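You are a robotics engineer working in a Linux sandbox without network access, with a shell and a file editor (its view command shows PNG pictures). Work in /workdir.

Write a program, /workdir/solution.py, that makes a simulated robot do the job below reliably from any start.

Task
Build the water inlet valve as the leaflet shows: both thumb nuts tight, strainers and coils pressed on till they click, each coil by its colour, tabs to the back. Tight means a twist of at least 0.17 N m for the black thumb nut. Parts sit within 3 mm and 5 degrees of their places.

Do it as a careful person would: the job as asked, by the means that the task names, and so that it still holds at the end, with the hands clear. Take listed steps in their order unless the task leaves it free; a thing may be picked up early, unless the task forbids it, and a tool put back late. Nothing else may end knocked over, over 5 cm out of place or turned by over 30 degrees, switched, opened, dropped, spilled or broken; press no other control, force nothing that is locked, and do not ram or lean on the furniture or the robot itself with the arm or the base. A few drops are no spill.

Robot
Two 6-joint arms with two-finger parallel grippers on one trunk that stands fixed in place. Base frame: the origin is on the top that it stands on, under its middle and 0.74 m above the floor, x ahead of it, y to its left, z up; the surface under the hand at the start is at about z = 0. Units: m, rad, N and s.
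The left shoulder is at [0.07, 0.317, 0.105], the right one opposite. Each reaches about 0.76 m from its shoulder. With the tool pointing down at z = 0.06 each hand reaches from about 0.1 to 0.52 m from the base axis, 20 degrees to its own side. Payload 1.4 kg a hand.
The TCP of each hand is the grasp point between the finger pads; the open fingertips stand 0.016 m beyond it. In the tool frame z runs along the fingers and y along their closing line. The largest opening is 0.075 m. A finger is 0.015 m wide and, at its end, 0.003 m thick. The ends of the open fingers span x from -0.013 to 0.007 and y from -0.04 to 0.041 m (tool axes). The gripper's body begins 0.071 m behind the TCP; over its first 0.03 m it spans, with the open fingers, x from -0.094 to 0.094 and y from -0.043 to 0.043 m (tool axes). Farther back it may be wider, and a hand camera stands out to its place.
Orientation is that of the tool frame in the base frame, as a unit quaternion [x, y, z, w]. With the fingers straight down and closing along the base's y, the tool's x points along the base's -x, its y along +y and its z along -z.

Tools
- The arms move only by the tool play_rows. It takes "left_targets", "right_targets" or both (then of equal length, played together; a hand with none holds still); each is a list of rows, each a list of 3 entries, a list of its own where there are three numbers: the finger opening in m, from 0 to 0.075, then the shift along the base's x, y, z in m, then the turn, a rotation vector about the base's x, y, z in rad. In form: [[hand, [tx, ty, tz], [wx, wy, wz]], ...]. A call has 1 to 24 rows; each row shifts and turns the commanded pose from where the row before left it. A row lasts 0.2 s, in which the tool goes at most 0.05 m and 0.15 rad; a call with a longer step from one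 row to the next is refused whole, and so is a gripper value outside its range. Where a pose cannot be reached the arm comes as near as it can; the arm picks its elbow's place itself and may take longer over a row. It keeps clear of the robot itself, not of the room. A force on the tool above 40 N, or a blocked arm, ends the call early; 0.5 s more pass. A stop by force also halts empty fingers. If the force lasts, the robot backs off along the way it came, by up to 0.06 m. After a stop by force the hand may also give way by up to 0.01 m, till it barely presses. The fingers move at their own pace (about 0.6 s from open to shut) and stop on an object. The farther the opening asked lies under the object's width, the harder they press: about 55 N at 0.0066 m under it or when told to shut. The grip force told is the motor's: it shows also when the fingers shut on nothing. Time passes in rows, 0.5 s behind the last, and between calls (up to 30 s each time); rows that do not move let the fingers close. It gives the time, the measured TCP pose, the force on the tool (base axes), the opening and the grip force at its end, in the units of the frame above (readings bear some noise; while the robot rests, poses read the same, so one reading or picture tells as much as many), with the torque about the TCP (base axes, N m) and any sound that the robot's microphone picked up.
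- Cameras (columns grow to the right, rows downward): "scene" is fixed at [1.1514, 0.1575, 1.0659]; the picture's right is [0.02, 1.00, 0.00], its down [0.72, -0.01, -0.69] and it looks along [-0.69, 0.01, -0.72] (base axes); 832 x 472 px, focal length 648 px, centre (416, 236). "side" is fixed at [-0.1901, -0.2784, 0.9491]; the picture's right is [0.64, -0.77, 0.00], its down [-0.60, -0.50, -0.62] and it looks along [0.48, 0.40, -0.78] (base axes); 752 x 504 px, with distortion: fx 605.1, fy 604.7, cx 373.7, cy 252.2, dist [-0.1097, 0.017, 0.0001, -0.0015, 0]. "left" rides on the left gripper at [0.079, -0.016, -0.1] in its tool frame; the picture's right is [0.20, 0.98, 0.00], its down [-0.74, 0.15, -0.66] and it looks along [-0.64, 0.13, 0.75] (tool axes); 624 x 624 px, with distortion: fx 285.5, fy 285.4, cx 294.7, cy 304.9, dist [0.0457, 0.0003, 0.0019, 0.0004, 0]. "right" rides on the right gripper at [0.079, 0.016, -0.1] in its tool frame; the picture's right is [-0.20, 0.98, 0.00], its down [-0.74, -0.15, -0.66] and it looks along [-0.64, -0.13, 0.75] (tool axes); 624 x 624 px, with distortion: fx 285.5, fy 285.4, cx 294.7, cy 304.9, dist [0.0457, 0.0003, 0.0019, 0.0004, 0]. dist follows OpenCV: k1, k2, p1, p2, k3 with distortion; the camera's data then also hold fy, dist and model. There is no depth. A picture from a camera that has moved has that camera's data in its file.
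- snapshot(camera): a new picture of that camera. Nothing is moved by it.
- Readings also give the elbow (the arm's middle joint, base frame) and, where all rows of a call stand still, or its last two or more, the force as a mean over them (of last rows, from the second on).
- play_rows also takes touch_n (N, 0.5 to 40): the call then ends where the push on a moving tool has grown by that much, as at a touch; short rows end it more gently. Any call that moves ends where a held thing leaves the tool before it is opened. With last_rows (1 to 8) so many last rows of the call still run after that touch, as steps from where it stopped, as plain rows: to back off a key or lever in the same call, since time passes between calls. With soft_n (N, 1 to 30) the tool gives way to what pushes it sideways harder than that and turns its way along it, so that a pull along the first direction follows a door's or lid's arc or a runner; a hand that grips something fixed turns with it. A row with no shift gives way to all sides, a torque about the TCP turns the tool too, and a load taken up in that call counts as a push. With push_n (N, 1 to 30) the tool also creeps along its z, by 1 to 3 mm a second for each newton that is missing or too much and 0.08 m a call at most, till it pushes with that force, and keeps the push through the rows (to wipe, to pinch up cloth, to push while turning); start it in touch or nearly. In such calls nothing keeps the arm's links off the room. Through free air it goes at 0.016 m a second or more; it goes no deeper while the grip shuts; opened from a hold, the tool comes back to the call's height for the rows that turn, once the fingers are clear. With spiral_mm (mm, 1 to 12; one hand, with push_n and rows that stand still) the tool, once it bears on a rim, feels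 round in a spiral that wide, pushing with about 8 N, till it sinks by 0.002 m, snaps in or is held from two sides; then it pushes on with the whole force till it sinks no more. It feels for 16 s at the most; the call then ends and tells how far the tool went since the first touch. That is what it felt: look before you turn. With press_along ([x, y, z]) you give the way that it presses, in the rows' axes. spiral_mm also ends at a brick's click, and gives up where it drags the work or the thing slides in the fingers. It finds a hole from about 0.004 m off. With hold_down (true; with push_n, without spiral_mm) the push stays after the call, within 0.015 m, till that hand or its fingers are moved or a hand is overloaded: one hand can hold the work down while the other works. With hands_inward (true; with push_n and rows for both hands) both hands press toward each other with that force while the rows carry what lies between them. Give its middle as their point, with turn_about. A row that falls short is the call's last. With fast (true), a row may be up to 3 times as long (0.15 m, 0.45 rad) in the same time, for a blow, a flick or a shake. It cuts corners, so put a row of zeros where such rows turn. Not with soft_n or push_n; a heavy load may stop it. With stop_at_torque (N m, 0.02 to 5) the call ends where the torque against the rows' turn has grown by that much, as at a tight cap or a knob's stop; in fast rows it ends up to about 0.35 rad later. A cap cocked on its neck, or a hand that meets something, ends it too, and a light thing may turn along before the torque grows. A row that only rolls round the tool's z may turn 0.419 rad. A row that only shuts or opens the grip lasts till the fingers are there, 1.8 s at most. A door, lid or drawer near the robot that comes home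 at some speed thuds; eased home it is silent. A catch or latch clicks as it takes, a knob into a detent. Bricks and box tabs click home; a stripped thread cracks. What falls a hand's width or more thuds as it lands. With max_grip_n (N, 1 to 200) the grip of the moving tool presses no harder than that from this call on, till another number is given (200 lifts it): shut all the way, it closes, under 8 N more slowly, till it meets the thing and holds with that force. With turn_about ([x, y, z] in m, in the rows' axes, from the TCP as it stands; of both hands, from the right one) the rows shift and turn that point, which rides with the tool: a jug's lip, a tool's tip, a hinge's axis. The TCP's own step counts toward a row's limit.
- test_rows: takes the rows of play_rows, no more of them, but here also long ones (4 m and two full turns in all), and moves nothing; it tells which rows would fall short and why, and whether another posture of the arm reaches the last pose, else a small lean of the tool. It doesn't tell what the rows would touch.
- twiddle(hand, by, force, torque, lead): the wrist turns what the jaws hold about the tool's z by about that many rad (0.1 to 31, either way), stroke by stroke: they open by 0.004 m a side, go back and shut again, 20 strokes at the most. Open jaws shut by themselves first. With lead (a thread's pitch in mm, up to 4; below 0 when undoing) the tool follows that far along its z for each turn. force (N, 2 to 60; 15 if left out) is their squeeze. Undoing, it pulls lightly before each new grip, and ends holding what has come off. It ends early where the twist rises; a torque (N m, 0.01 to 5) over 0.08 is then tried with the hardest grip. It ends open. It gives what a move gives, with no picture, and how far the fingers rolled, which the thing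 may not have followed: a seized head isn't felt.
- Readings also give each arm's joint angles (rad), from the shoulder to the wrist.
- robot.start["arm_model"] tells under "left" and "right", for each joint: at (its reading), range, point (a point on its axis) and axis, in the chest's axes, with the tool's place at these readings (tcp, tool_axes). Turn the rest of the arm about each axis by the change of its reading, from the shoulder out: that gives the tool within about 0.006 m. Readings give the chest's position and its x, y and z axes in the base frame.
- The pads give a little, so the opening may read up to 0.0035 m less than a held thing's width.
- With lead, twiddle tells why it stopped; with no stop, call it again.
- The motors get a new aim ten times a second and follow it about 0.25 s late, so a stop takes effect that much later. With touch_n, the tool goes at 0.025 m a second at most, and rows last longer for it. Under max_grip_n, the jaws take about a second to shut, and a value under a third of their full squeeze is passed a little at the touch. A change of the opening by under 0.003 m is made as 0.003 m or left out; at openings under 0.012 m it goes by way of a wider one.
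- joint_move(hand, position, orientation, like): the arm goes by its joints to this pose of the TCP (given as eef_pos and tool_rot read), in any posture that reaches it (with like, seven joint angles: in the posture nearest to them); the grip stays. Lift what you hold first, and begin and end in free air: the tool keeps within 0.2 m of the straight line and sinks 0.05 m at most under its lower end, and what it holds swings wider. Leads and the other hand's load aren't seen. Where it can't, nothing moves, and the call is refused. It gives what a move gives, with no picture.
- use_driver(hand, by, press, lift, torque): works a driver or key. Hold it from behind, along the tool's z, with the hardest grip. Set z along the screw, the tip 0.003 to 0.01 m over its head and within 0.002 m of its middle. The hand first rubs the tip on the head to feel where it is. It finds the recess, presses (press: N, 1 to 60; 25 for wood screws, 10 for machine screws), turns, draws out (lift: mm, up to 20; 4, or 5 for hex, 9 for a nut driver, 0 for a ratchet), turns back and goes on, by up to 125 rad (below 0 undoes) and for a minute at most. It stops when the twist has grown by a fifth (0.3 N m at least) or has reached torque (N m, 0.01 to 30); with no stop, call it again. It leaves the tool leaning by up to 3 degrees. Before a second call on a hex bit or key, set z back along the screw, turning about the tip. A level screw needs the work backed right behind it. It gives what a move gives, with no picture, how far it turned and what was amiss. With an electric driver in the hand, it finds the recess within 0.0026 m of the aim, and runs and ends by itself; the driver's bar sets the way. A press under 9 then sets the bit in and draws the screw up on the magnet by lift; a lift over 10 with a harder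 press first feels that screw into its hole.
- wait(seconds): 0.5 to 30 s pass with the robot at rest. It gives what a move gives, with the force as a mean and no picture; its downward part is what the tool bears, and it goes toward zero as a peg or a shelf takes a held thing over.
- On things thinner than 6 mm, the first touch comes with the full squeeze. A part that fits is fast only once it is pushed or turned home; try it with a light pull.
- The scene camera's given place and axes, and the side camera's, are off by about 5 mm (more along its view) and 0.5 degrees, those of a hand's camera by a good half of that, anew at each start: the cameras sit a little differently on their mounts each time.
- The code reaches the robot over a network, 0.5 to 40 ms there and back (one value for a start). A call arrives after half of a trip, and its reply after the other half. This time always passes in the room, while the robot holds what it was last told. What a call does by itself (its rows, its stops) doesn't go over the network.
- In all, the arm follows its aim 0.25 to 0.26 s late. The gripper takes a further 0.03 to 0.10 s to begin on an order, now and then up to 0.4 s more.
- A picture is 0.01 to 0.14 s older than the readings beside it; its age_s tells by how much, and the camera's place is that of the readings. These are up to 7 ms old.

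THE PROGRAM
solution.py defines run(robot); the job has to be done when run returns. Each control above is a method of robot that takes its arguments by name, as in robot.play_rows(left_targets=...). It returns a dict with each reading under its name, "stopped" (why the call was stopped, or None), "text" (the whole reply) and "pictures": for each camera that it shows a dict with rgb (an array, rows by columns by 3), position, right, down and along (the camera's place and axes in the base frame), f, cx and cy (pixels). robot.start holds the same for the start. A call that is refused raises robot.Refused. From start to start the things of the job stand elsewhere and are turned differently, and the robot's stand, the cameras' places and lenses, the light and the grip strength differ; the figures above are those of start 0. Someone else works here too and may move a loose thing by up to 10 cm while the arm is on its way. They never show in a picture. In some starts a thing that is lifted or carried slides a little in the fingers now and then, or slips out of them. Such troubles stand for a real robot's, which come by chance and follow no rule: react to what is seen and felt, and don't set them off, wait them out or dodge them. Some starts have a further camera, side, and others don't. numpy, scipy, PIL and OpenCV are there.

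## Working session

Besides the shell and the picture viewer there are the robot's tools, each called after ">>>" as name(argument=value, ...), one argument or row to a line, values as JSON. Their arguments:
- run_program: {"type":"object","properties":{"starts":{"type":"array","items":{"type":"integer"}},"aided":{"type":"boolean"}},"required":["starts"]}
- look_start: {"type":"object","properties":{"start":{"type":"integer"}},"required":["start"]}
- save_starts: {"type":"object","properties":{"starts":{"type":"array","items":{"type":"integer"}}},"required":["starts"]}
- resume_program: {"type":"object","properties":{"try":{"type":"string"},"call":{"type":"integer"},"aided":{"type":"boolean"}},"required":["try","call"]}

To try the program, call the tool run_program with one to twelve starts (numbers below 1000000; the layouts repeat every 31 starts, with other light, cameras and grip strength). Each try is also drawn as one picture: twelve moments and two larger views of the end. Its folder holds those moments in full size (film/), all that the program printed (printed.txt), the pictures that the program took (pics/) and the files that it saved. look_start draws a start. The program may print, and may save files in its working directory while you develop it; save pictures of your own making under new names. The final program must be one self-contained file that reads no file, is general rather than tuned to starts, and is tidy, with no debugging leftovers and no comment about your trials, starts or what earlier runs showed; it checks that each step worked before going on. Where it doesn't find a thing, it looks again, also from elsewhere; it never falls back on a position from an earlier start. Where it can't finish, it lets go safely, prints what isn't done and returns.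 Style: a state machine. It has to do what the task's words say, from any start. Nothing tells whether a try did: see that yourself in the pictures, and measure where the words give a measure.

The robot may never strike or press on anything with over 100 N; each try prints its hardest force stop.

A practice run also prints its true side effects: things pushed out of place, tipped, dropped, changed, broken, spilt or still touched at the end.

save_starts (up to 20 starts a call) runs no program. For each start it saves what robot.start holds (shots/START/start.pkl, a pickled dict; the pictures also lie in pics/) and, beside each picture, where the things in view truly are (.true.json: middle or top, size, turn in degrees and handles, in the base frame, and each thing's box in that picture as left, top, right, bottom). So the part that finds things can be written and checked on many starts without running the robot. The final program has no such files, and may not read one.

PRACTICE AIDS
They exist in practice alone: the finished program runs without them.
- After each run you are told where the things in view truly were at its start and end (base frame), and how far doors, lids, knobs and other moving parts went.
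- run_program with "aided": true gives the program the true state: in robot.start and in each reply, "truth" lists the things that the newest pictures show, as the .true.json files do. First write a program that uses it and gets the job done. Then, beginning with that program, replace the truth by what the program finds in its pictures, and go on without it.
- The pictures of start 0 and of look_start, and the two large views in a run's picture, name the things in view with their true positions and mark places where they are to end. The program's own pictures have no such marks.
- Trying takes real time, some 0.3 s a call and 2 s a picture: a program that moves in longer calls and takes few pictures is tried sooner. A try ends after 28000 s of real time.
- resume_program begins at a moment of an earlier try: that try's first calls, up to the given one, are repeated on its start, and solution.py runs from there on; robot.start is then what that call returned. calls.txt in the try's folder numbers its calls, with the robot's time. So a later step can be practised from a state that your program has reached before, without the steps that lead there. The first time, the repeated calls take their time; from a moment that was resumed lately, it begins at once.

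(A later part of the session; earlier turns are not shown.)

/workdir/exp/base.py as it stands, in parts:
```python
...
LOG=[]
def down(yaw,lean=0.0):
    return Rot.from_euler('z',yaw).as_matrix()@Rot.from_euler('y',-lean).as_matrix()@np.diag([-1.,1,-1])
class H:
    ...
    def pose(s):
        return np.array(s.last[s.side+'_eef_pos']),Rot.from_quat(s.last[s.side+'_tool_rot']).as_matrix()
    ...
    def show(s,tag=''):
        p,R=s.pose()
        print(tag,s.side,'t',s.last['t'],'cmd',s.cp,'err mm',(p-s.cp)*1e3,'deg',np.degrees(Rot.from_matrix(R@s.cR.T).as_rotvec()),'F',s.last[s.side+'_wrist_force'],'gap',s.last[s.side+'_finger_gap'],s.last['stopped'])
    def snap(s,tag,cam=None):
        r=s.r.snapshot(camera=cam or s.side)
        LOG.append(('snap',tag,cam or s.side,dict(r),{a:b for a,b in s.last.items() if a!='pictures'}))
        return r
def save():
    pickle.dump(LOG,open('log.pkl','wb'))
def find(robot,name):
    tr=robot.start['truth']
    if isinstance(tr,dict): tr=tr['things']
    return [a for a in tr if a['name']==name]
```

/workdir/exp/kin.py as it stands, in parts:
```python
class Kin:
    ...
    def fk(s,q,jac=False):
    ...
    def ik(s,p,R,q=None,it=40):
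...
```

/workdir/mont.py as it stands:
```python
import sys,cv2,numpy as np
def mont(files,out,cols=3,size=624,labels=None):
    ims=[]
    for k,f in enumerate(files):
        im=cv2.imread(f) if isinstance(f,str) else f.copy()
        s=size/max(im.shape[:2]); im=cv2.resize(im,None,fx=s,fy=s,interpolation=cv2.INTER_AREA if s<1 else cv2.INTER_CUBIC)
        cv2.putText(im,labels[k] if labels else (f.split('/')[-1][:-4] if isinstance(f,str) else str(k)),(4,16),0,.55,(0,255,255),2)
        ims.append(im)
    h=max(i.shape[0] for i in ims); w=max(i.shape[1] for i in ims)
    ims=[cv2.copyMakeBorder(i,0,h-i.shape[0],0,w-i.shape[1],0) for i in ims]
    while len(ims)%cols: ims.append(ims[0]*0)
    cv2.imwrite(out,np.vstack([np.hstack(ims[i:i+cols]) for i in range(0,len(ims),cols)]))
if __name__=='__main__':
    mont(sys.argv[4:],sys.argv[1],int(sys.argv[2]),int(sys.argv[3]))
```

```bash
cd /workdir; cat > exp/arm.py <<'E'
class A(H):
    def __init__(s,robot,side):
        super().__init__(robot,side); s.K=Kin(robot.start,side)
        s.base=s.K.pt[0,:2]
    def q(s): return np.array(s.last[s.side+'_joint angles'])[s.K.IDX]
    def qc(s): return s.K.ik(s.cp,s.cR,s.q())[0]
    def az(s,p): return np.arctan2(p[1]-s.base[1],p[0]-s.base[0])
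    def tool(s,p,yaw,lean=0):
        a=s.az(p)
        return Rot.from_rotvec(-lean*np.array([-np.sin(a),np.cos(a),0])).as_matrix()@down(yaw)
    def path(s,qs,op=None,tail=0,speed=1,**k):
        if op is not None: s.open=op
        rows=[];q0=s.qc()
        for q1 in qs:
            n=1
            while True:
                P=[s.K.fk(q0+(q1-q0)*i/n) for i in range(1,n+1)]
                P=[(s.cp,s.cR)]+P
                st=[(b[0]-a[0],Rot.from_matrix(b[1]@a[1].T).as_rotvec()) for a,b in zip(P,P[1:])]
                if all(np.linalg.norm(d)<.045*speed and np.linalg.norm(w)<.14*speed for d,w in st): break
                n+=1
            rows+=[[s.open,d.tolist(),w.tolist()] for d,w in st]
            s.cp,s.cR=P[-1];q0=q1
        rows+=[[s.open,[0,0,0],[0,0,0]]]*tail
        for i in range(0,len(rows),24): s.rows(rows[i:i+24],**k)
        LOG.append(('q',s.side,qs[-1],s.q()))
        for l in s.last['text'].split('\n'):
            if 'reach' in l or 'short' in l: print('!!',l)
    def to(s,p,R,op=None,**k):
        q,m=s.K.ik(np.array(p),R)
        if m<.03: print('unreachable',p); return False
        s.path([q],op,**k); return True
    def anchor(s):
        p,R=s.pose()
        s.last=s.r.joint_move(hand=s.side,position=(p+[0,0,.01]).tolist(),orientation=Rot.from_matrix(R).as_quat().tolist())
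        s.cp=p+[0,0,.01]; s.cR=R; s.show('anchor')
E
cat > exp/e2.py <<'E'
def run(robot):
    v=find(robot,'valve body')[0]; c=np.array(v['centre'])
    rng=np.random.default_rng(1)
    sides=['left','right'] if c[1]>.05 else ['right','left']
    for side,N in zip(sides,(30,12)):
        L=A(robot,side); L.anchor(); home=L.qc()
        cam=np.array([.079,-.016 if side=='left' else .016,-.1])
        views=[]
        while len(views)<N:
            p=np.r_[c[:2]+rng.uniform(-.2,.2,2),rng.uniform(.1,.24)]
            if p[0]>.41 or np.linalg.norm(p[:2]-L.base)<.15: continue
            R=L.tool(p,L.az(p)+rng.uniform(-1.7,1.7),rng.uniform(-.1,.5))
            q,m=L.K.ik(p,R)
            if m<.08: continue
            d=R.T@(c-(p+R@cam)); sg=1 if side=='left' else -1
            x,y,z=d@[.2*sg,.98,0],d@[-.74,.15*sg,-.66],d@[-.64,.13*sg,.75]
            if z>0 and abs(x/z)<.35 and -.6<y/z<-.1: views.append(q)
        views.sort(key=lambda q:q[5])
        for i,q in enumerate(views):
            L.path([q]); print(side,i,(L.q()-q),L.last[side+'_wrist_force']); L.snap(i)
        L.path([home])
    save()
E
cat exp/base.py exp/kin.py exp/arm.py exp/e2.py > solution.py
```

```text
(no output)
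```

>>> run_program(
  starts=[1,2,4,9],
  aided=true,
)

```text
start 1: the program ran to its end; ended at 63 s after 88 calls; force stops 0; side effects: none; picture: runs/004_start1/film.png
truly, at the start (base frame, m): valve body middle [0.25, 0.189, 0.033], turned -158.0 degrees; diaphragm middle [0.108, 0.482, 0.007], turned -140.0 degrees; guide tube middle [0.326, 0.53, 0.027], turned -90.0 degrees; diaphragm middle [0.233, 0.564, 0.011], turned 136.0 degrees; guide tube middle [0.326, 0.46, 0.027], turned -90.0 degrees; diaphragm middle [0.256, 0.39, 0.011], turned -90.0 degrees; guide tube middle [0.326, 0.39, 0.027], turned -90.0 degrees; clamp plate middle [0.354, -0.1, 0.018], turned -90.0 degrees; black thumb nut middle [0.421, -0.04, 0.011], turned -90.0 degrees; strainer middle [0.396, 0.475, 0.013], turned -90.0 degrees; black thumb nut middle [0.421, -0.12, 0.011], turned -90.0 degrees; strainer middle [0.396, 0.405, 0.013], turned -90.0 degrees; red coil middle [0.26, -0.1, 0.019], turned -90.0 degrees; white coil middle [0.259, -0.209, 0.019], turned 111.0 degrees; blue coil middle [0.26, -0.028, 0.019], turned -90.0 degrees; valve leaflet middle [0.587, 0.201, 0.133], turned -91.0 degrees
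truly, at the end (base frame, m): valve body middle [0.25, 0.189, 0.033], turned -158.0 degrees; diaphragm middle [0.108, 0.482, 0.007], turned -140.0 degrees; guide tube middle [0.326, 0.53, 0.027], turned -90.0 degrees; diaphragm middle [0.233, 0.564, 0.011], turned 136.0 degrees; guide tube middle [0.326, 0.46, 0.027], turned -90.0 degrees; diaphragm middle [0.256, 0.39, 0.011], turned -90.0 degrees; guide tube middle [0.326, 0.39, 0.027], turned -90.0 degrees; clamp plate middle [0.354, -0.1, 0.018], turned -90.0 degrees; black thumb nut middle [0.421, -0.04, 0.011], turned -90.0 degrees; strainer middle [0.396, 0.475, 0.013], turned -90.0 degrees; black thumb nut middle [0.421, -0.12, 0.011], turned -90.0 degrees; strainer middle [0.396, 0.405, 0.013], turned -90.0 degrees; red coil middle [0.26, -0.1, 0.019], turned -90.0 degrees; white coil middle [0.259, -0.209, 0.019], turned 111.0 degrees; blue coil middle [0.26, -0.028, 0.019], turned -90.0 degrees; valve leaflet middle [0.587, 0.201, 0.133], turned -91.0 degrees
0357] [0.9, 1.9, -4.2]
left 13 [-0.0208  0.0065 -0.0246 -0.0098  0.0051 -0.0245] [1.2, 2.0, 2.2]
!! left hand out of reach, approached as far as the arm can: row 6 (row 6: the arm would meet the robot's body; short by 0.006 m and 0.035 rad)
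left 14 [ 0.0311  0.0277 -0.049   0.0529  0.0073 -0.0258] [2.1, -4.0, 2.8]
left 15 [ 0.0009  0.002   0.0004  0.01    0.0038 -0.07  ] [-0.7, 2.5, -4.3]
left 16 [ 0.0255 -0.0033 -0.0167  0.0404 -0.0102 -0.0355] [-2.4, 0.4, 0.0]
left 17 [ 0.027   0.0234 -0.011  -0.0389  0.0076 -0.0337] [-0.7, -1.7, -3.1]
left 18 [ 0.0309 -0.0024 -0.0326  0.0497 -0.0197 -0.0457] [0.5, -0.5, 3.1]
left 19 [ 0.0045 -0.0107  0.0083 -0.0445 -0.0291 -0.049 ] [-2.9, 2.6, -3.6]
left 20 [ 0.0115  0.0175 -0.0373  0.0369  0.0078 -0.0356] [0.3, 1.3, 3.4]
left 21 [ 0.0379  0.0084 -0.0019 -0.0513  0.0149 -0.0277] [-0.8, -1.9, -2.0]
left 22 [ 0.0045 -0.013  -0.0267  0.0432 -0.0338 -0.0226] [1.6, 1.0, 2.2]
left 23 [ 0.0073  0.0167 -0.0118 -0.0167 -0.025  -0.0224] [1.2, 1.0, -1.9]
left 24 [ 0.0141 -0.0174  0.0013 -0.002  -0.0271 -0.0502] [-3.9, 1.1, -2.9]
left 25 [-0.0097  0.0197 -0.0025 -0.0131 -0.0153 -0.0442] [-1.0, 0.0, -2.0]
left 26 [ 0.0165  0.0217 -0.0358  0.0176 -0.002  -0.0558] [-1.5, -1.1, 1.9]
left 27 [ 0.0217 -0.015   0.0105  0.0146 -0.0225 -0.0471] [-4.4, 0.6, -2.6]
left 28 [-0.0022 -0.0172  0.007  -0.0256 -0.0221 -0.0379] [-4.1, 4.2, -2.7]
left 29 [ 0.0213  0.0059 -0.0372 -0.0064  0.0063 -0.0362] [0.3, -0.8, 4.1]
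anchor right t 40.7 cmd [ 0.3974 -0.2942  0.1346] err mm [-0.2  0.4 -3.7] deg [-0.     -0.1146 -0.0006] F [-5.0, 0.3, -3.6] gap 0.075 None
right 0 [-0.0054  0.0068  0.0062  0.0197 -0.0118  0.0307] [-0.7, -4.0, -2.5]
right 1 [ 0.0076 -0.03    0.0518 -0.0718  0.0122 -0.0053] [-2.5, -8.8, -5.2]
right 2 [-0.0065  0.0143 -0.025   0.0487 -0.0141 -0.028 ] [1.0, 2.9, 5.0]
right 3 [ 0.0094 -0.0229  0.0287 -0.0203  0.0112 -0.0391] [-3.9, -12.1, -5.2]
right 4 [-0.0111  0.0099 -0.0136 -0.028   0.0019 -0.0146] [1.3, 5.9, 5.3]
right 5 [-0.005   0.0088 -0.0339  0.0408 -0.0067 -0.0074] [0.6, 1.2, 5.0]
right 6 [ 0.007  -0.0136  0.0088  0.039   0.0045 -0.0138] [-2.3, -7.2, -4.3]
right 7 [-0.0039  0.0117  0.0202 -0.0395  0.0088 -0.0428] [0.5, -1.3, -2.8]
right 8 [ 0.0104 -0.0184 -0.0102  0.0282  0.0142 -0.0223] [0.4, 0.2, 2.7]
right 9 [-0.0055 -0.0219  0.0344 -0.0311  0.0088 -0.0301] [-3.1, -7.4, -5.0]
right 10 [-0.004   0.014  -0.0116  0.0193  0.0098 -0.0255] [2.4, 3.4, 4.5]
right 11 [-0.0049 -0.0272  0.051  -0.0479 -0.0098 -0.0213] [-2.0, -6.8, -6.3]

start 2: the program ran to its end; ended at 62 s after 88 calls; force stops 0; side effects: none; picture: runs/004_start2/film.png
truly, at the start (base frame, m): valve body middle [0.261, -0.078, 0.033], turned 34.0 degrees; diaphragm middle [0.161, 0.357, 0.007], turned -80.0 degrees; guide tube middle [0.276, 0.28, 0.027], turned -90.0 degrees; diaphragm middle [0.208, 0.379, 0.007], turned 167.0 degrees; guide tube middle [0.276, 0.21, 0.027], turned -90.0 degrees; diaphragm middle [0.206, 0.14, 0.011], turned -90.0 degrees; guide tube middle [0.276, 0.14, 0.027], turned -90.0 degrees; clamp plate middle [0.304, -0.35, 0.018], turned -90.0 degrees; black thumb nut middle [0.371, -0.29, 0.011], turned -90.0 degrees; strainer middle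 [0.346, 0.225, 0.013], turned -90.0 degrees; black thumb nut middle [0.371, -0.37, 0.011], turned -90.0 degrees; strainer middle [0.346, 0.155, 0.013], turned -90.0 degrees; red coil middle [0.149, -0.4, 0.02], turned 150.0 degrees; white coil middle [0.222, -0.447, 0.019], turned -108.0 degrees; blue coil middle [0.21, -0.278, 0.019], turned -90.0 degrees; coil tray middle [0.284, -0.35, 0.008], turned -90.0 degrees
truly, at the end (base frame, m): valve body middle [0.261, -0.078, 0.033], turned 34.0 degrees; diaphragm middle [0.161, 0.357, 0.007], turned -80.0 degrees; guide tube middle [0.276, 0.28, 0.027], turned -90.0 degrees; diaphragm middle [0.208, 0.379, 0.007], turned 167.0 degrees; guide tube middle [0.276, 0.21, 0.027], turned -90.0 degrees; diaphragm middle [0.206, 0.14, 0.011], turned -90.0 degrees; guide tube middle [0.276, 0.14, 0.027], turned -90.0 degrees; clamp plate middle [0.304, -0.35, 0.018], turned -90.0 degrees; black thumb nut middle [0.371, -0.29, 0.011], turned -90.0 degrees; strainer middle [0.346, 0.225, 0.013], turned -90.0 degrees; black thumb nut middle [0.371, -0.37, 0.011], turned -90.0 degrees; strainer middle [0.346, 0.155, 0.013], turned -90.0 degrees; red coil middle [0.149, -0.4, 0.02], turned 150.0 degrees; white coil middle [0.222, -0.447, 0.019], turned -108.0 degrees; blue coil middle [0.21, -0.278, 0.019], turned -90.0 degrees; coil tray middle [0.284, -0.35, 0.008], turned -90.0 degrees
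-3.6, -4.4]
right 11 [ 0.0074  0.0139 -0.0196  0.0321 -0.0107 -0.0109] [2.4, 2.3, 4.0]
right 12 [-0.0144  0.0002 -0.0169 -0.0368 -0.0257 -0.0179] [0.5, -0.8, 3.8]
right 13 [ 0.0028 -0.0154  0.0267  0.0091  0.0214 -0.0359] [-3.6, -2.1, -3.7]
right 14 [-0.0071  0.0016  0.0067 -0.0166  0.0093 -0.0194] [-1.1, -1.4, -2.0]
right 15 [ 0.0054  0.011  -0.0243  0.0436 -0.005  -0.0133] [-1.2, 0.5, 2.3]
right 16 [ 0.0029 -0.0102  0.0245 -0.0316  0.0127 -0.0156] [-2.4, -0.3, -5.5]
right 17 [-0.0102 -0.0128  0.0072  0.0237  0.0093 -0.0314] [-2.3, -2.9, -0.8]
right 18 [ 0.0026  0.005   0.0211 -0.0499  0.0109 -0.0264] [-2.1, -0.4, -1.9]
right 19 [ 0.0022  0.0156 -0.0076  0.0409  0.0138 -0.0151] [2.2, 2.8, 2.9]
right 20 [ 0.0092  0.0037  0.0203 -0.052   0.0191 -0.0192] [-1.2, 1.4, -2.1]
right 21 [-0.0094 -0.0049 -0.0185  0.0567  0.0086 -0.009 ] [0.8, -0.5, 1.5]
right 22 [ 0.0131  0.007   0.0203 -0.0361  0.0149 -0.023 ] [-1.4, 0.9, -3.2]
right 23 [-0.0222  0.0094  0.0146  0.025   0.0091 -0.0233] [0.1, 0.2, -2.9]
right 24 [ 0.0089 -0.0203  0.0359 -0.0309 -0.0112 -0.0152] [-1.8, -3.4, -5.8]
right 25 [ 0.0115 -0.0113 -0.0143  0.0551 -0.0045 -0.0156] [0.3, 0.3, 2.7]
right 26 [ 0.0077 -0.0147 -0.0129 -0.0173 -0.0148 -0.0114] [-0.6, -0.8, 1.5]
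right 27 [ 0.0065 -0.0185  0.0191 -0.0194 -0.0053 -0.0364] [-4.0, -2.4, -3.4]
right 28 [-0.0089  0.0115 -0.0198 -0.0139  0.0118 -0.0165] [2.5, 2.1, 2.9]
right 29 [ 0.0006  0.0213 -0.0229  0.0424  0.0124 -0.0173] [0.2, 1.2, 2.2]
anchor left t 43.2 cmd [0.3968 0.2937 0.1274] err mm [-0.8 -0.5 -3.6] deg [-0.0005 -0.0007 -0.1146] F [-4.2, 0.4, -3.3] gap 0.0749 None
left 0 [-0.0023  0.0213 -0.0148  0.0175 -0.0132  0.0331] [2.9, -4.3, 2.8]
left 1 [ 0.011  -0.0208  0.0291 -0.0557  0.0145 -0.0254] [-3.1, 5.5, -3.8]
left 2 [-0.005   0.0191 -0.0352  0.0751 -0.0159 -0.0326] [1.6, -0.8, 1.1]
left 3 [-0.0045  0.0075  0.0161 -0.0552 -0.0129 -0.0083] [1.0, 1.4, -3.6]
left 4 [ 0.0051 -0.0145  0.0276 -0.0296  0.0103 -0.0207] [-1.6, 3.6, -3.9]
left 5 [ 0.0083  0.0174 -0.0181  0.0302  0.0115 -0.0365] [1.3, -3.7, 2.1]
left 6 [ 0.0091 -0.0128  0.0258 -0.0302  0.0064 -0.0214] [-1.6, 0.9, -3.7]
left 7 [-0.0085 -0.0148  0.0255 -0.0088  0.0095 -0.056 ] [-2.0, 4.8, -4.4]
left 8 [-0.0048 -0.0123  0.0215 -0.0316  0.004  -0.0404] [-1.9, 5.1, -4.4]
left 9 [ 0.013   0.0276 -0.0227  0.0488  0.0118 -0.0161] [1.2, -4.4, 1.9]
left 10 [ 0.0058  0.013  -0.0183  0.0359  0.0124 -0.038 ] [1.8, -4.1, 1.7]
left 11 [-0.0052 -0.0248  0.0242 -0.0831 -0.0115 -0.0386] [-2.2, 4.8, -2.3]

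start 4: the program ran to its end; ended at 68 s after 88 calls; force stops 0; side effects: none; picture: runs/004_start4/film.png
truly, at the start (base frame, m): valve body middle [0.271, 0.192, 0.033], turned 5.0 degrees; diaphragm middle [0.137, 0.639, 0.007], turned 152.0 degrees; guide tube middle [0.326, 0.53, 0.027], turned -90.0 degrees; diaphragm middle [0.238, 0.548, 0.011], turned -157.0 degrees; guide tube middle [0.326, 0.46, 0.027], turned -90.0 degrees; diaphragm middle [0.256, 0.39, 0.011], turned -90.0 degrees; guide tube middle [0.326, 0.39, 0.027], turned -90.0 degrees; clamp plate middle [0.354, -0.1, 0.018], turned -90.0 degrees; black thumb nut middle [0.421, -0.04, 0.011], turned -90.0 degrees; strainer middle [0.396, 0.475, 0.013], turned -90.0 degrees; black thumb nut middle [0.421, -0.12, 0.011], turned -90.0 degrees; strainer middle [0.396, 0.405, 0.013], turned -90.0 degrees; red coil middle [0.228, -0.091, 0.019], turned -60.0 degrees; white coil middle [0.247, -0.151, 0.019], turned 116.0 degrees; blue coil middle [0.26, -0.028, 0.019], turned -90.0 degrees; seal tray middle [0.334, 0.46, 0.007], turned -90.0 degrees
truly, at the end (base frame, m): valve body middle [0.271, 0.192, 0.033], turned 5.0 degrees; diaphragm middle [0.137, 0.639, 0.007], turned 152.0 degrees; guide tube middle [0.326, 0.53, 0.027], turned -90.0 degrees; diaphragm middle [0.238, 0.548, 0.011], turned -157.0 degrees; guide tube middle [0.326, 0.46, 0.027], turned -90.0 degrees; diaphragm middle [0.256, 0.39, 0.011], turned -90.0 degrees; guide tube middle [0.326, 0.39, 0.027], turned -90.0 degrees; clamp plate middle [0.354, -0.1, 0.018], turned -90.0 degrees; black thumb nut middle [0.421, -0.04, 0.011], turned -90.0 degrees; strainer middle [0.396, 0.475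, 0.013], turned -90.0 degrees; black thumb nut middle [0.421, -0.12, 0.011], turned -90.0 degrees; strainer middle [0.396, 0.405, 0.013], turned -90.0 degrees; red coil middle [0.228, -0.091, 0.019], turned -60.0 degrees; white coil middle [0.247, -0.151, 0.019], turned 116.0 degrees; blue coil middle [0.26, -0.028, 0.019], turned -90.0 degrees; seal tray middle [0.334, 0.46, 0.007], turned -90.0 degrees
163 -0.0203] [-1.6, 0.0, 2.3]
left 13 [ 0.0124 -0.0053  0.0162 -0.0236  0.0213 -0.0038] [-3.6, 0.2, -4.8]
left 14 [-0.0112  0.0148 -0.027   0.0222  0.0098 -0.0278] [1.5, -2.4, 3.4]
left 15 [ 0.0197  0.0076 -0.0142  0.0444  0.0189 -0.0066] [1.6, -1.5, 3.1]
left 16 [ 0.0184  0.0023  0.0138 -0.0446  0.0198 -0.0028] [-1.4, -0.8, -3.0]
left 17 [-0.0138 -0.0099 -0.016  -0.0082  0.0111 -0.0295] [-0.4, 0.9, 2.1]
left 18 [-0.0022 -0.0088  0.0246 -0.0352  0.0191 -0.0415] [-0.7, 2.2, -3.5]
left 19 [ 0.0101 -0.0227 -0.0074  0.0384 -0.0115 -0.0215] [0.8, -0.9, 1.9]
left 20 [ 0.0157  0.0038 -0.0161  0.04   -0.0015 -0.0271] [2.8, -0.7, 1.9]
left 21 [-0.0033 -0.0159  0.0225 -0.0366 -0.0166 -0.0092] [-3.8, 4.4, -4.7]
left 22 [ 0.0095  0.0229 -0.0216  0.0386 -0.0022 -0.0104] [3.8, -1.2, 1.6]
left 23 [ 0.0011  0.009  -0.0142 -0.0241 -0.0015 -0.0015] [3.1, -0.4, 3.0]
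left 24 [ 0.006   0.0022  0.0189 -0.0168  0.0184 -0.0083] [-0.1, -1.5, -4.0]
left 25 [-0.0033 -0.0222  0.0347  0.0035 -0.0205 -0.0127] [-4.5, 1.9, -4.7]
left 26 [-0.0032  0.0183 -0.0259  0.0312  0.0169 -0.0111] [1.8, 0.2, 3.2]
left 27 [ 0.0011  0.0169 -0.0173 -0.0325 -0.0108 -0.0205] [3.7, 0.2, 2.5]
left 28 [ 0.0046 -0.011   0.0236  0.0095 -0.0123 -0.0218] [-4.4, 0.5, -3.0]
left 29 [ 0.0007  0.0124  0.0256 -0.032   0.015  -0.01  ] [-0.5, 1.0, -2.8]
anchor right t 44.1 cmd [ 0.3975 -0.2944  0.1349] err mm [-0.3  0.3 -3.3] deg [ 0.0002 -0.1153  0.1139] F [-4.1, 0.2, -3.0] gap 0.0751 None
right 0 [-0.0025 -0.0154  0.0154  0.0168 -0.017   0.034 ] [-2.8, -8.5, -4.7]
right 1 [ 0.0068  0.0319 -0.0165  0.0543 -0.0101 -0.024 ] [2.3, 5.5, 0.6]
right 2 [ 0.0056  0.0136 -0.0182 -0.0263 -0.0155 -0.0141] [0.3, 2.5, 3.7]
right 3 [-0.0009 -0.018   0.0303 -0.0222  0.0067 -0.0084] [-0.4, -5.4, -4.8]
right 4 [-0.0008  0.0282  0.0009 -0.0308  0.0015 -0.0089] [1.4, 4.3, 1.3]
!! right hand out of reach, approached as far as the arm can: row 6 (row 6: the arm would meet the other arm; short by 0.011 m and 0.07 rad)
right 5 [ 0.0281 -0.1538  0.1693 -0.0385  0.023  -0.2219] [-4.1, -11.1, -6.9]
right 6 [ 0.0307 -0.0537 -0.0101  0.0333  0.0201 -0.1965] [2.4, 7.0, 5.1]
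right 7 [ 0.0431 -0.0256 -0.0536  0.066   0.0237 -0.2184] [0.2, 1.8, 0.8]
right 8 [ 0.0312 -0.1189  0.0628  0.0629  0.0275 -0.1971] [0.5, 0.7, 0.6]
right 9 [ 0.0298 -0.0657  0.002   0.0803  0.0324 -0.2207] [1.8, 5.1, 2.5]
right 10 [ 0.0283 -0.0327 -0.0885  0.061   0.0404 -0.2421] [-1.2, -8.6, -5.2]
right 11 [ 0.0175 -0.0162 -0.1016  0.1177  0.0275 -0.2436] [-3.9, -9.6, -5.0]

start 9: the program ran to its end; ended at 67 s after 88 calls; force stops 0; side effects: none; picture: runs/004_start9/film.png
truly, at the start (base frame, m): valve body middle [0.232, -0.053, 0.033], turned 178.0 degrees; diaphragm middle [0.121, 0.362, 0.007], turned 71.0 degrees; guide tube middle [0.276, 0.28, 0.027], turned -90.0 degrees; diaphragm middle [0.109, 0.186, 0.007], turned -159.0 degrees; guide tube middle [0.276, 0.21, 0.027], turned -90.0 degrees; diaphragm middle [0.206, 0.14, 0.011], turned -90.0 degrees; guide tube middle [0.276, 0.14, 0.027], turned -90.0 degrees; clamp plate middle [0.304, -0.35, 0.018], turned -90.0 degrees; black thumb nut middle [0.371, -0.29, 0.011], turned -90.0 degrees; strainer middle [0.346, 0.225, 0.013], turned -90.0 degrees; black thumb nut middle [0.371, -0.37, 0.011], turned -90.0 degrees; strainer middle [0.346, 0.155, 0.013], turned -90.0 degrees; red coil middle [0.208, -0.378, 0.019], turned -126.0 degrees; white coil middle [0.226, -0.453, 0.019], turned 125.0 degrees; blue coil middle [0.21, -0.278, 0.019], turned -90.0 degrees; coil tray middle [0.284, -0.35, 0.008], turned -90.0 degrees
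truly, at the end (base frame, m): valve body middle [0.232, -0.053, 0.033], turned 178.0 degrees; diaphragm middle [0.121, 0.362, 0.007], turned 71.0 degrees; guide tube middle [0.276, 0.28, 0.027], turned -90.0 degrees; diaphragm middle [0.109, 0.186, 0.007], turned -159.0 degrees; guide tube middle [0.276, 0.21, 0.027], turned -90.0 degrees; diaphragm middle [0.206, 0.14, 0.011], turned -90.0 degrees; guide tube middle [0.276, 0.14, 0.027], turned -90.0 degrees; clamp plate middle [0.304, -0.35, 0.018], turned -90.0 degrees; black thumb nut middle [0.371, -0.29, 0.011], turned -90.0 degrees; strainer middle [0.346, 0.225, 0.013], turned -90.0 degrees; black thumb nut middle [0.371, -0.37, 0.011], turned -90.0 degrees; strainer middle [0.346, 0.155, 0.013], turned -90.0 degrees; red coil middle [0.208, -0.378, 0.019], turned -126.0 degrees; white coil middle [0.226, -0.453, 0.019], turned 125.0 degrees; blue coil middle [0.21, -0.278, 0.019], turned -90.0 degrees; seal tray middle [0.284, 0.21, 0.007], turned -90.0 degrees
.0, -1.8, -4.5]
right 11 [ 0.0097 -0.0066 -0.0153  0.0397  0.0109 -0.0169] [1.0, 0.0, 2.7]
right 12 [-0.0085 -0.017   0.0245 -0.0363  0.0056 -0.0206] [-3.1, -4.3, -4.1]
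right 13 [-0.0106  0.0099 -0.0199 -0.0078  0.0087  0.0089] [1.5, 2.0, 2.7]
right 14 [ 0.0127 -0.0109 -0.0143  0.0187 -0.0054 -0.0145] [-0.2, -0.3, 3.7]
right 15 [-0.0095 -0.0171  0.0275 -0.0422 -0.0113 -0.0145] [-1.8, -1.4, -4.1]
right 16 [-0.01   -0.0132  0.0248  0.0245 -0.0054 -0.0317] [-1.6, -4.9, -5.0]
right 17 [-0.0138  0.0056 -0.0208 -0.0061  0.0096 -0.001 ] [2.1, 0.8, 2.6]
right 18 [-0.0139 -0.0145  0.0231  0.0224 -0.0133 -0.0199] [0.2, -4.3, -4.2]
right 19 [ 0.0086  0.0116 -0.0208 -0.0071  0.011  -0.0211] [0.7, 1.6, 2.7]
right 20 [ 0.0078  0.0117  0.0108 -0.0243  0.0135 -0.0218] [-1.0, -0.3, -2.7]
right 21 [-0.0038 -0.0083 -0.0191  0.0317  0.011  -0.0069] [1.8, 0.0, 2.6]
right 22 [ 0.0025 -0.0104  0.015  -0.0188 -0.0124 -0.0152] [-2.2, -3.5, -4.2]
right 23 [ 0.0077  0.0186 -0.025   0.0495  0.0189 -0.0238] [0.5, 4.5, 2.1]
right 24 [ 0.0072 -0.0128  0.0195 -0.0363 -0.0037 -0.0279] [-3.3, -2.8, -4.0]
right 25 [-0.0073 -0.0079 -0.0241 -0.0116 -0.0162 -0.0248] [0.1, -0.2, 2.2]
right 26 [ 0.0095  0.0037  0.0117 -0.0035  0.0178 -0.0168] [-2.3, -2.2, -3.1]
right 27 [ 0.0047 -0.0062  0.0186 -0.0154 -0.0104 -0.0209] [-5.3, -3.4, -5.4]
right 28 [-0.0153  0.0162 -0.0255 -0.0135  0.006  -0.025 ] [1.3, 1.8, 3.3]
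right 29 [ 0.0048  0.0176 -0.0269  0.0573  0.0164 -0.022 ] [1.3, 1.7, 1.4]
anchor left t 46.0 cmd [0.3964 0.2938 0.1186] err mm [-1.2 -0.5 -4.3] deg [-0.0003  0.2286 -0.1157] F [-4.8, 0.0, -3.6] gap 0.0749 None
left 0 [-0.0078  0.0178 -0.0183  0.0216 -0.0136  0.0297] [2.1, -4.5, 2.6]
left 1 [-0.0052  0.0136 -0.0132  0.0261 -0.0075 -0.0087] [2.3, -2.5, 2.9]
left 2 [-0.0017 -0.0244  0.0405 -0.0605  0.0138 -0.0218] [-2.0, 5.8, -3.9]
left 3 [ 0.007   0.0181 -0.0213  0.0255 -0.     -0.0296] [1.5, -3.9, 4.6]
left 4 [-0.0095 -0.0141 -0.0109  0.0255  0.0054 -0.0326] [0.6, -1.1, 3.9]
left 5 [ 0.0103  0.0064 -0.0179  0.0151  0.0038 -0.0086] [0.1, -2.7, 4.8]
left 6 [ 0.0112  0.0017 -0.0173 -0.0344  0.0128 -0.0225] [0.1, -1.4, 3.7]
left 7 [-0.0129 -0.0122 -0.0119  0.0467  0.0045 -0.009 ] [2.1, 0.4, 2.9]
left 8 [ 0.0094 -0.0147  0.022  -0.0423  0.0133 -0.0355] [-3.4, 1.6, -3.6]
left 9 [ 0.0099 -0.0116  0.0195  0.0272  0.008  -0.0345] [-5.0, 3.9, -3.6]
left 10 [ 0.0012 -0.0299  0.0322 -0.0659  0.0009 -0.0216] [-3.5, 4.7, -3.3]
left 11 [ 0.0142  0.0056 -0.0207 -0.0074  0.0176 -0.0147] [-1.4, -0.1, 2.9]
```

```bash
ls /workdir/runs
```

```text
003_start0
004_start1
004_start2
004_start4
004_start9
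```

```bash
cd /workdir; python3 mont.py v/m.png 5 400 $(ls runs/004_start4/pics/0*_left.png | sed -n 2,21p)
```

```text
(no output)
```

View /workdir/v/m.png

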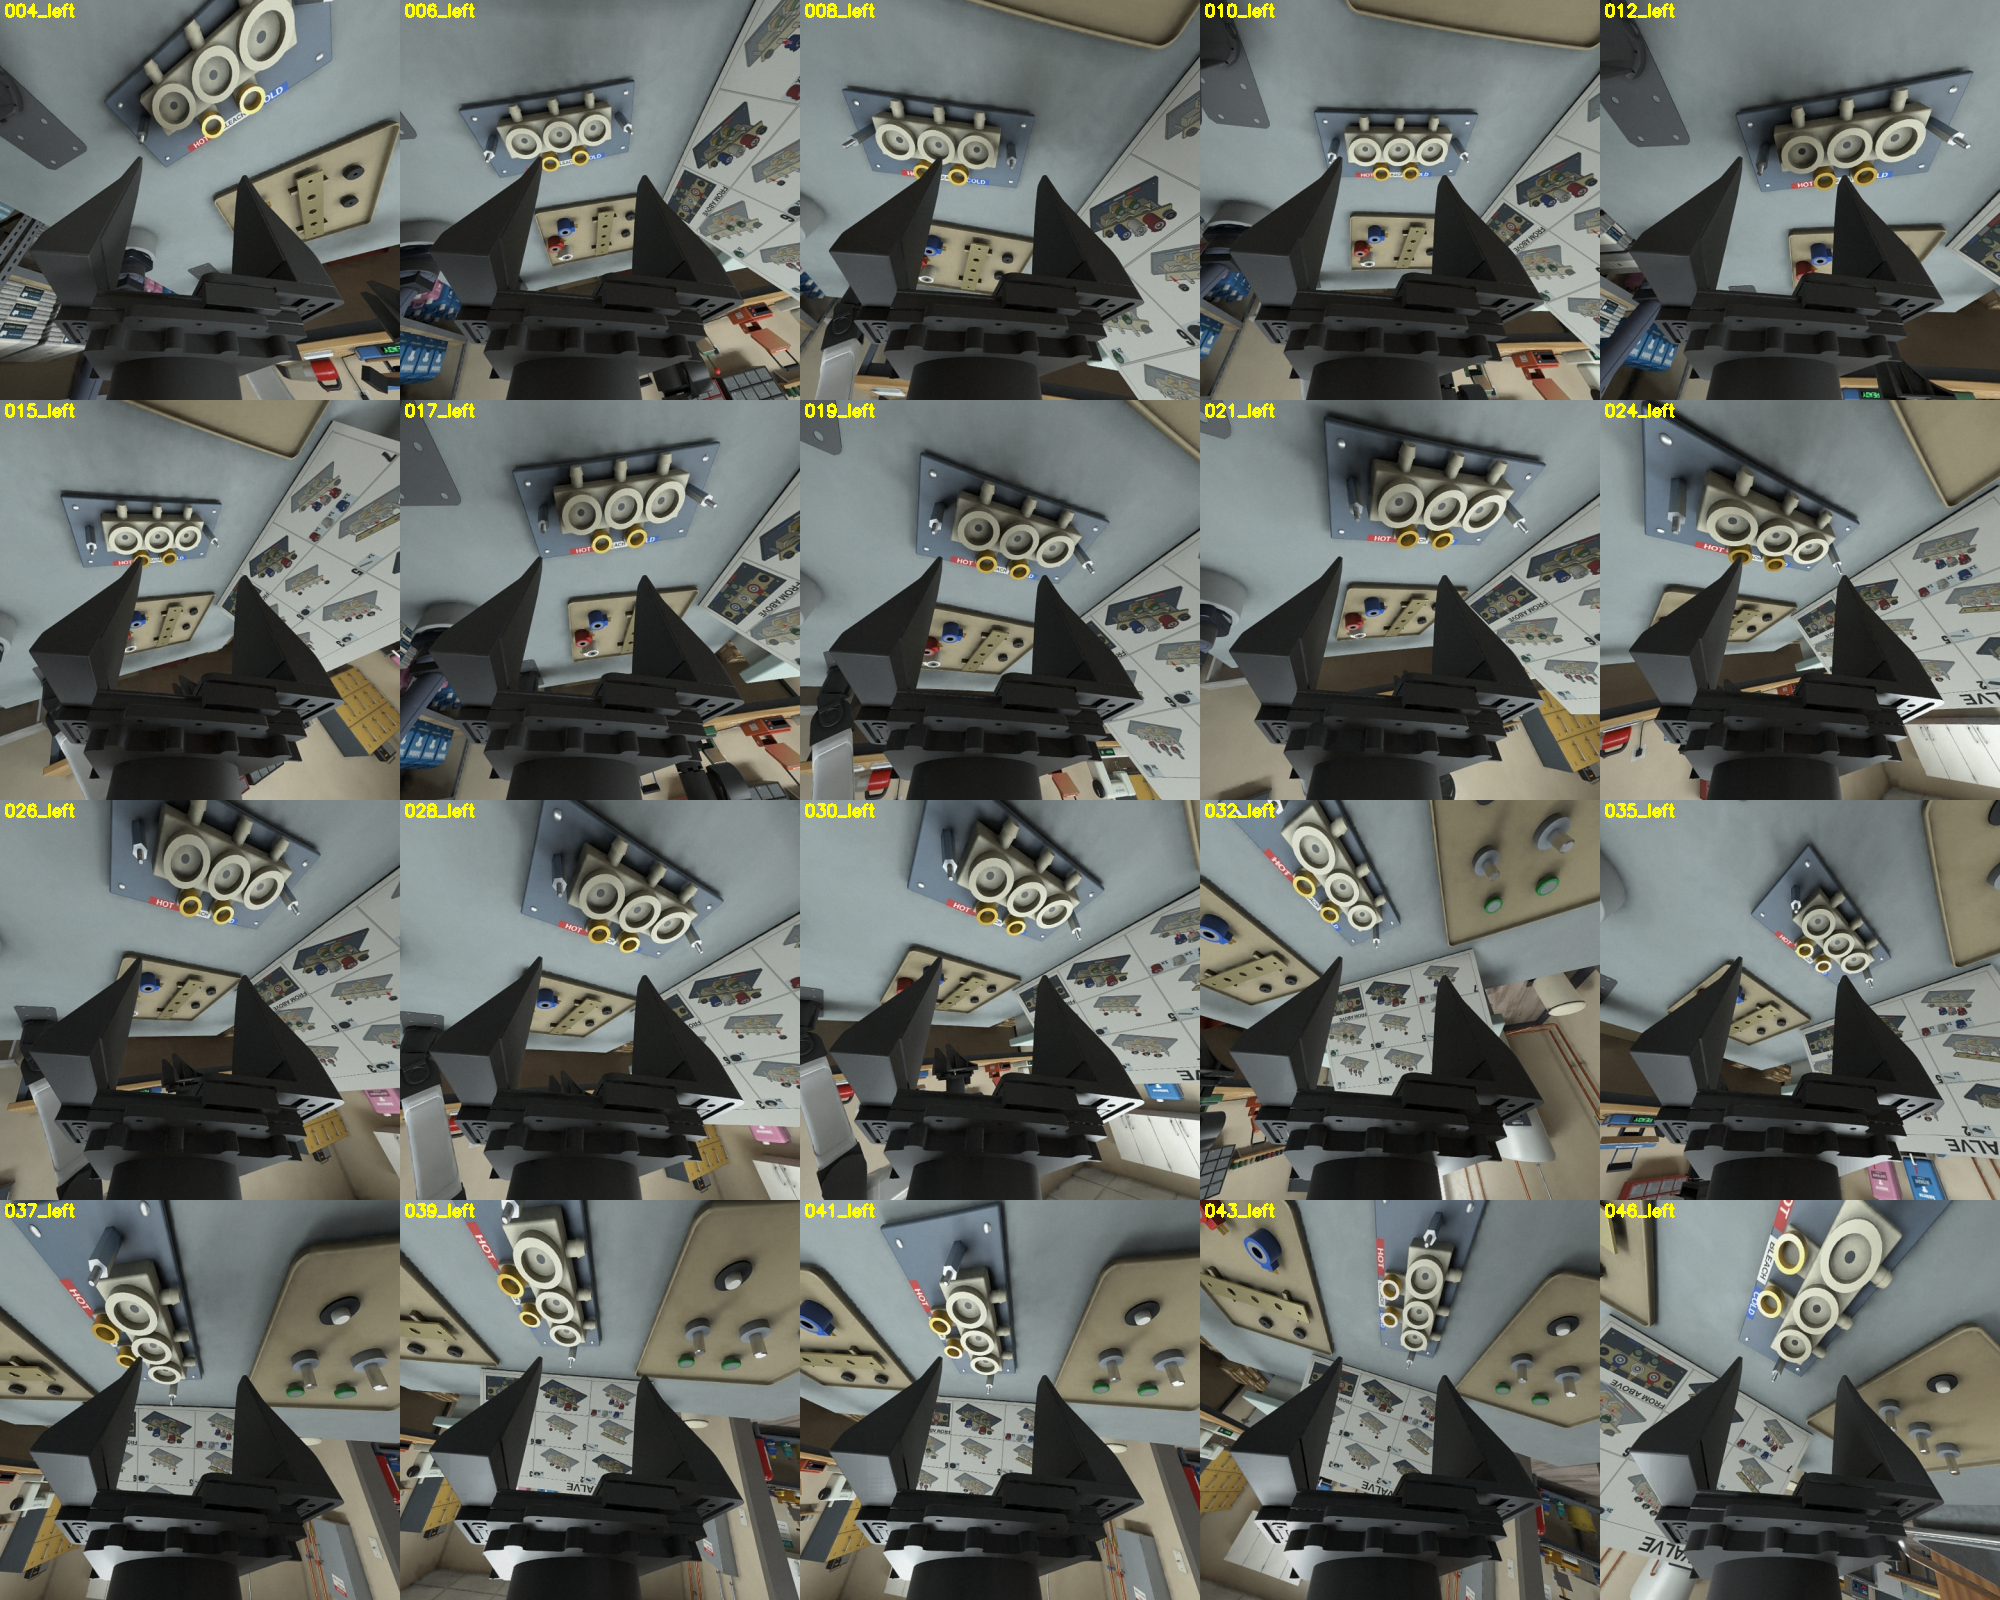

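```bash
cd /workdir; cat > crop.py <<'E'
import sys,cv2,numpy as np
def crop(f,x0,y0,x1,y1,s,grid=20):
    im=cv2.imread(f) if isinstance(f,str) else f
    c=cv2.resize(im[y0:y1,x0:x1],None,fx=s,fy=s,interpolation=cv2.INTER_CUBIC)
    if grid:
        for x in range((x0+grid-1)//grid*grid,x1,grid):
            X=int((x-x0+.5)*s); cv2.line(c,(X,0),(X,8),(0,255,255),1); cv2.putText(c,str(x),(X-12,20),0,.4,(0,255,255),1)
        for y in range((y0+grid-1)//grid*grid,y1,grid):
            Y=int((y-y0+.5)*s); cv2.line(c,(0,Y),(8,Y),(0,255,255),1); cv2.putText(c,str(y),(10,Y+4),0,.4,(0,255,255),1)
    return c
if __name__=='__main__':
    a=sys.argv; cv2.imwrite(a[1],crop(a[2],*map(int,a[3:8])))
E
python3 crop.py v/a.png runs/004_start4/pics/024_left.png 30 0 430 300 4;python3 crop.py v/b.png runs/004_start4/pics/017_left.png 150 40 550 280 4
```

```text
(no output)
```

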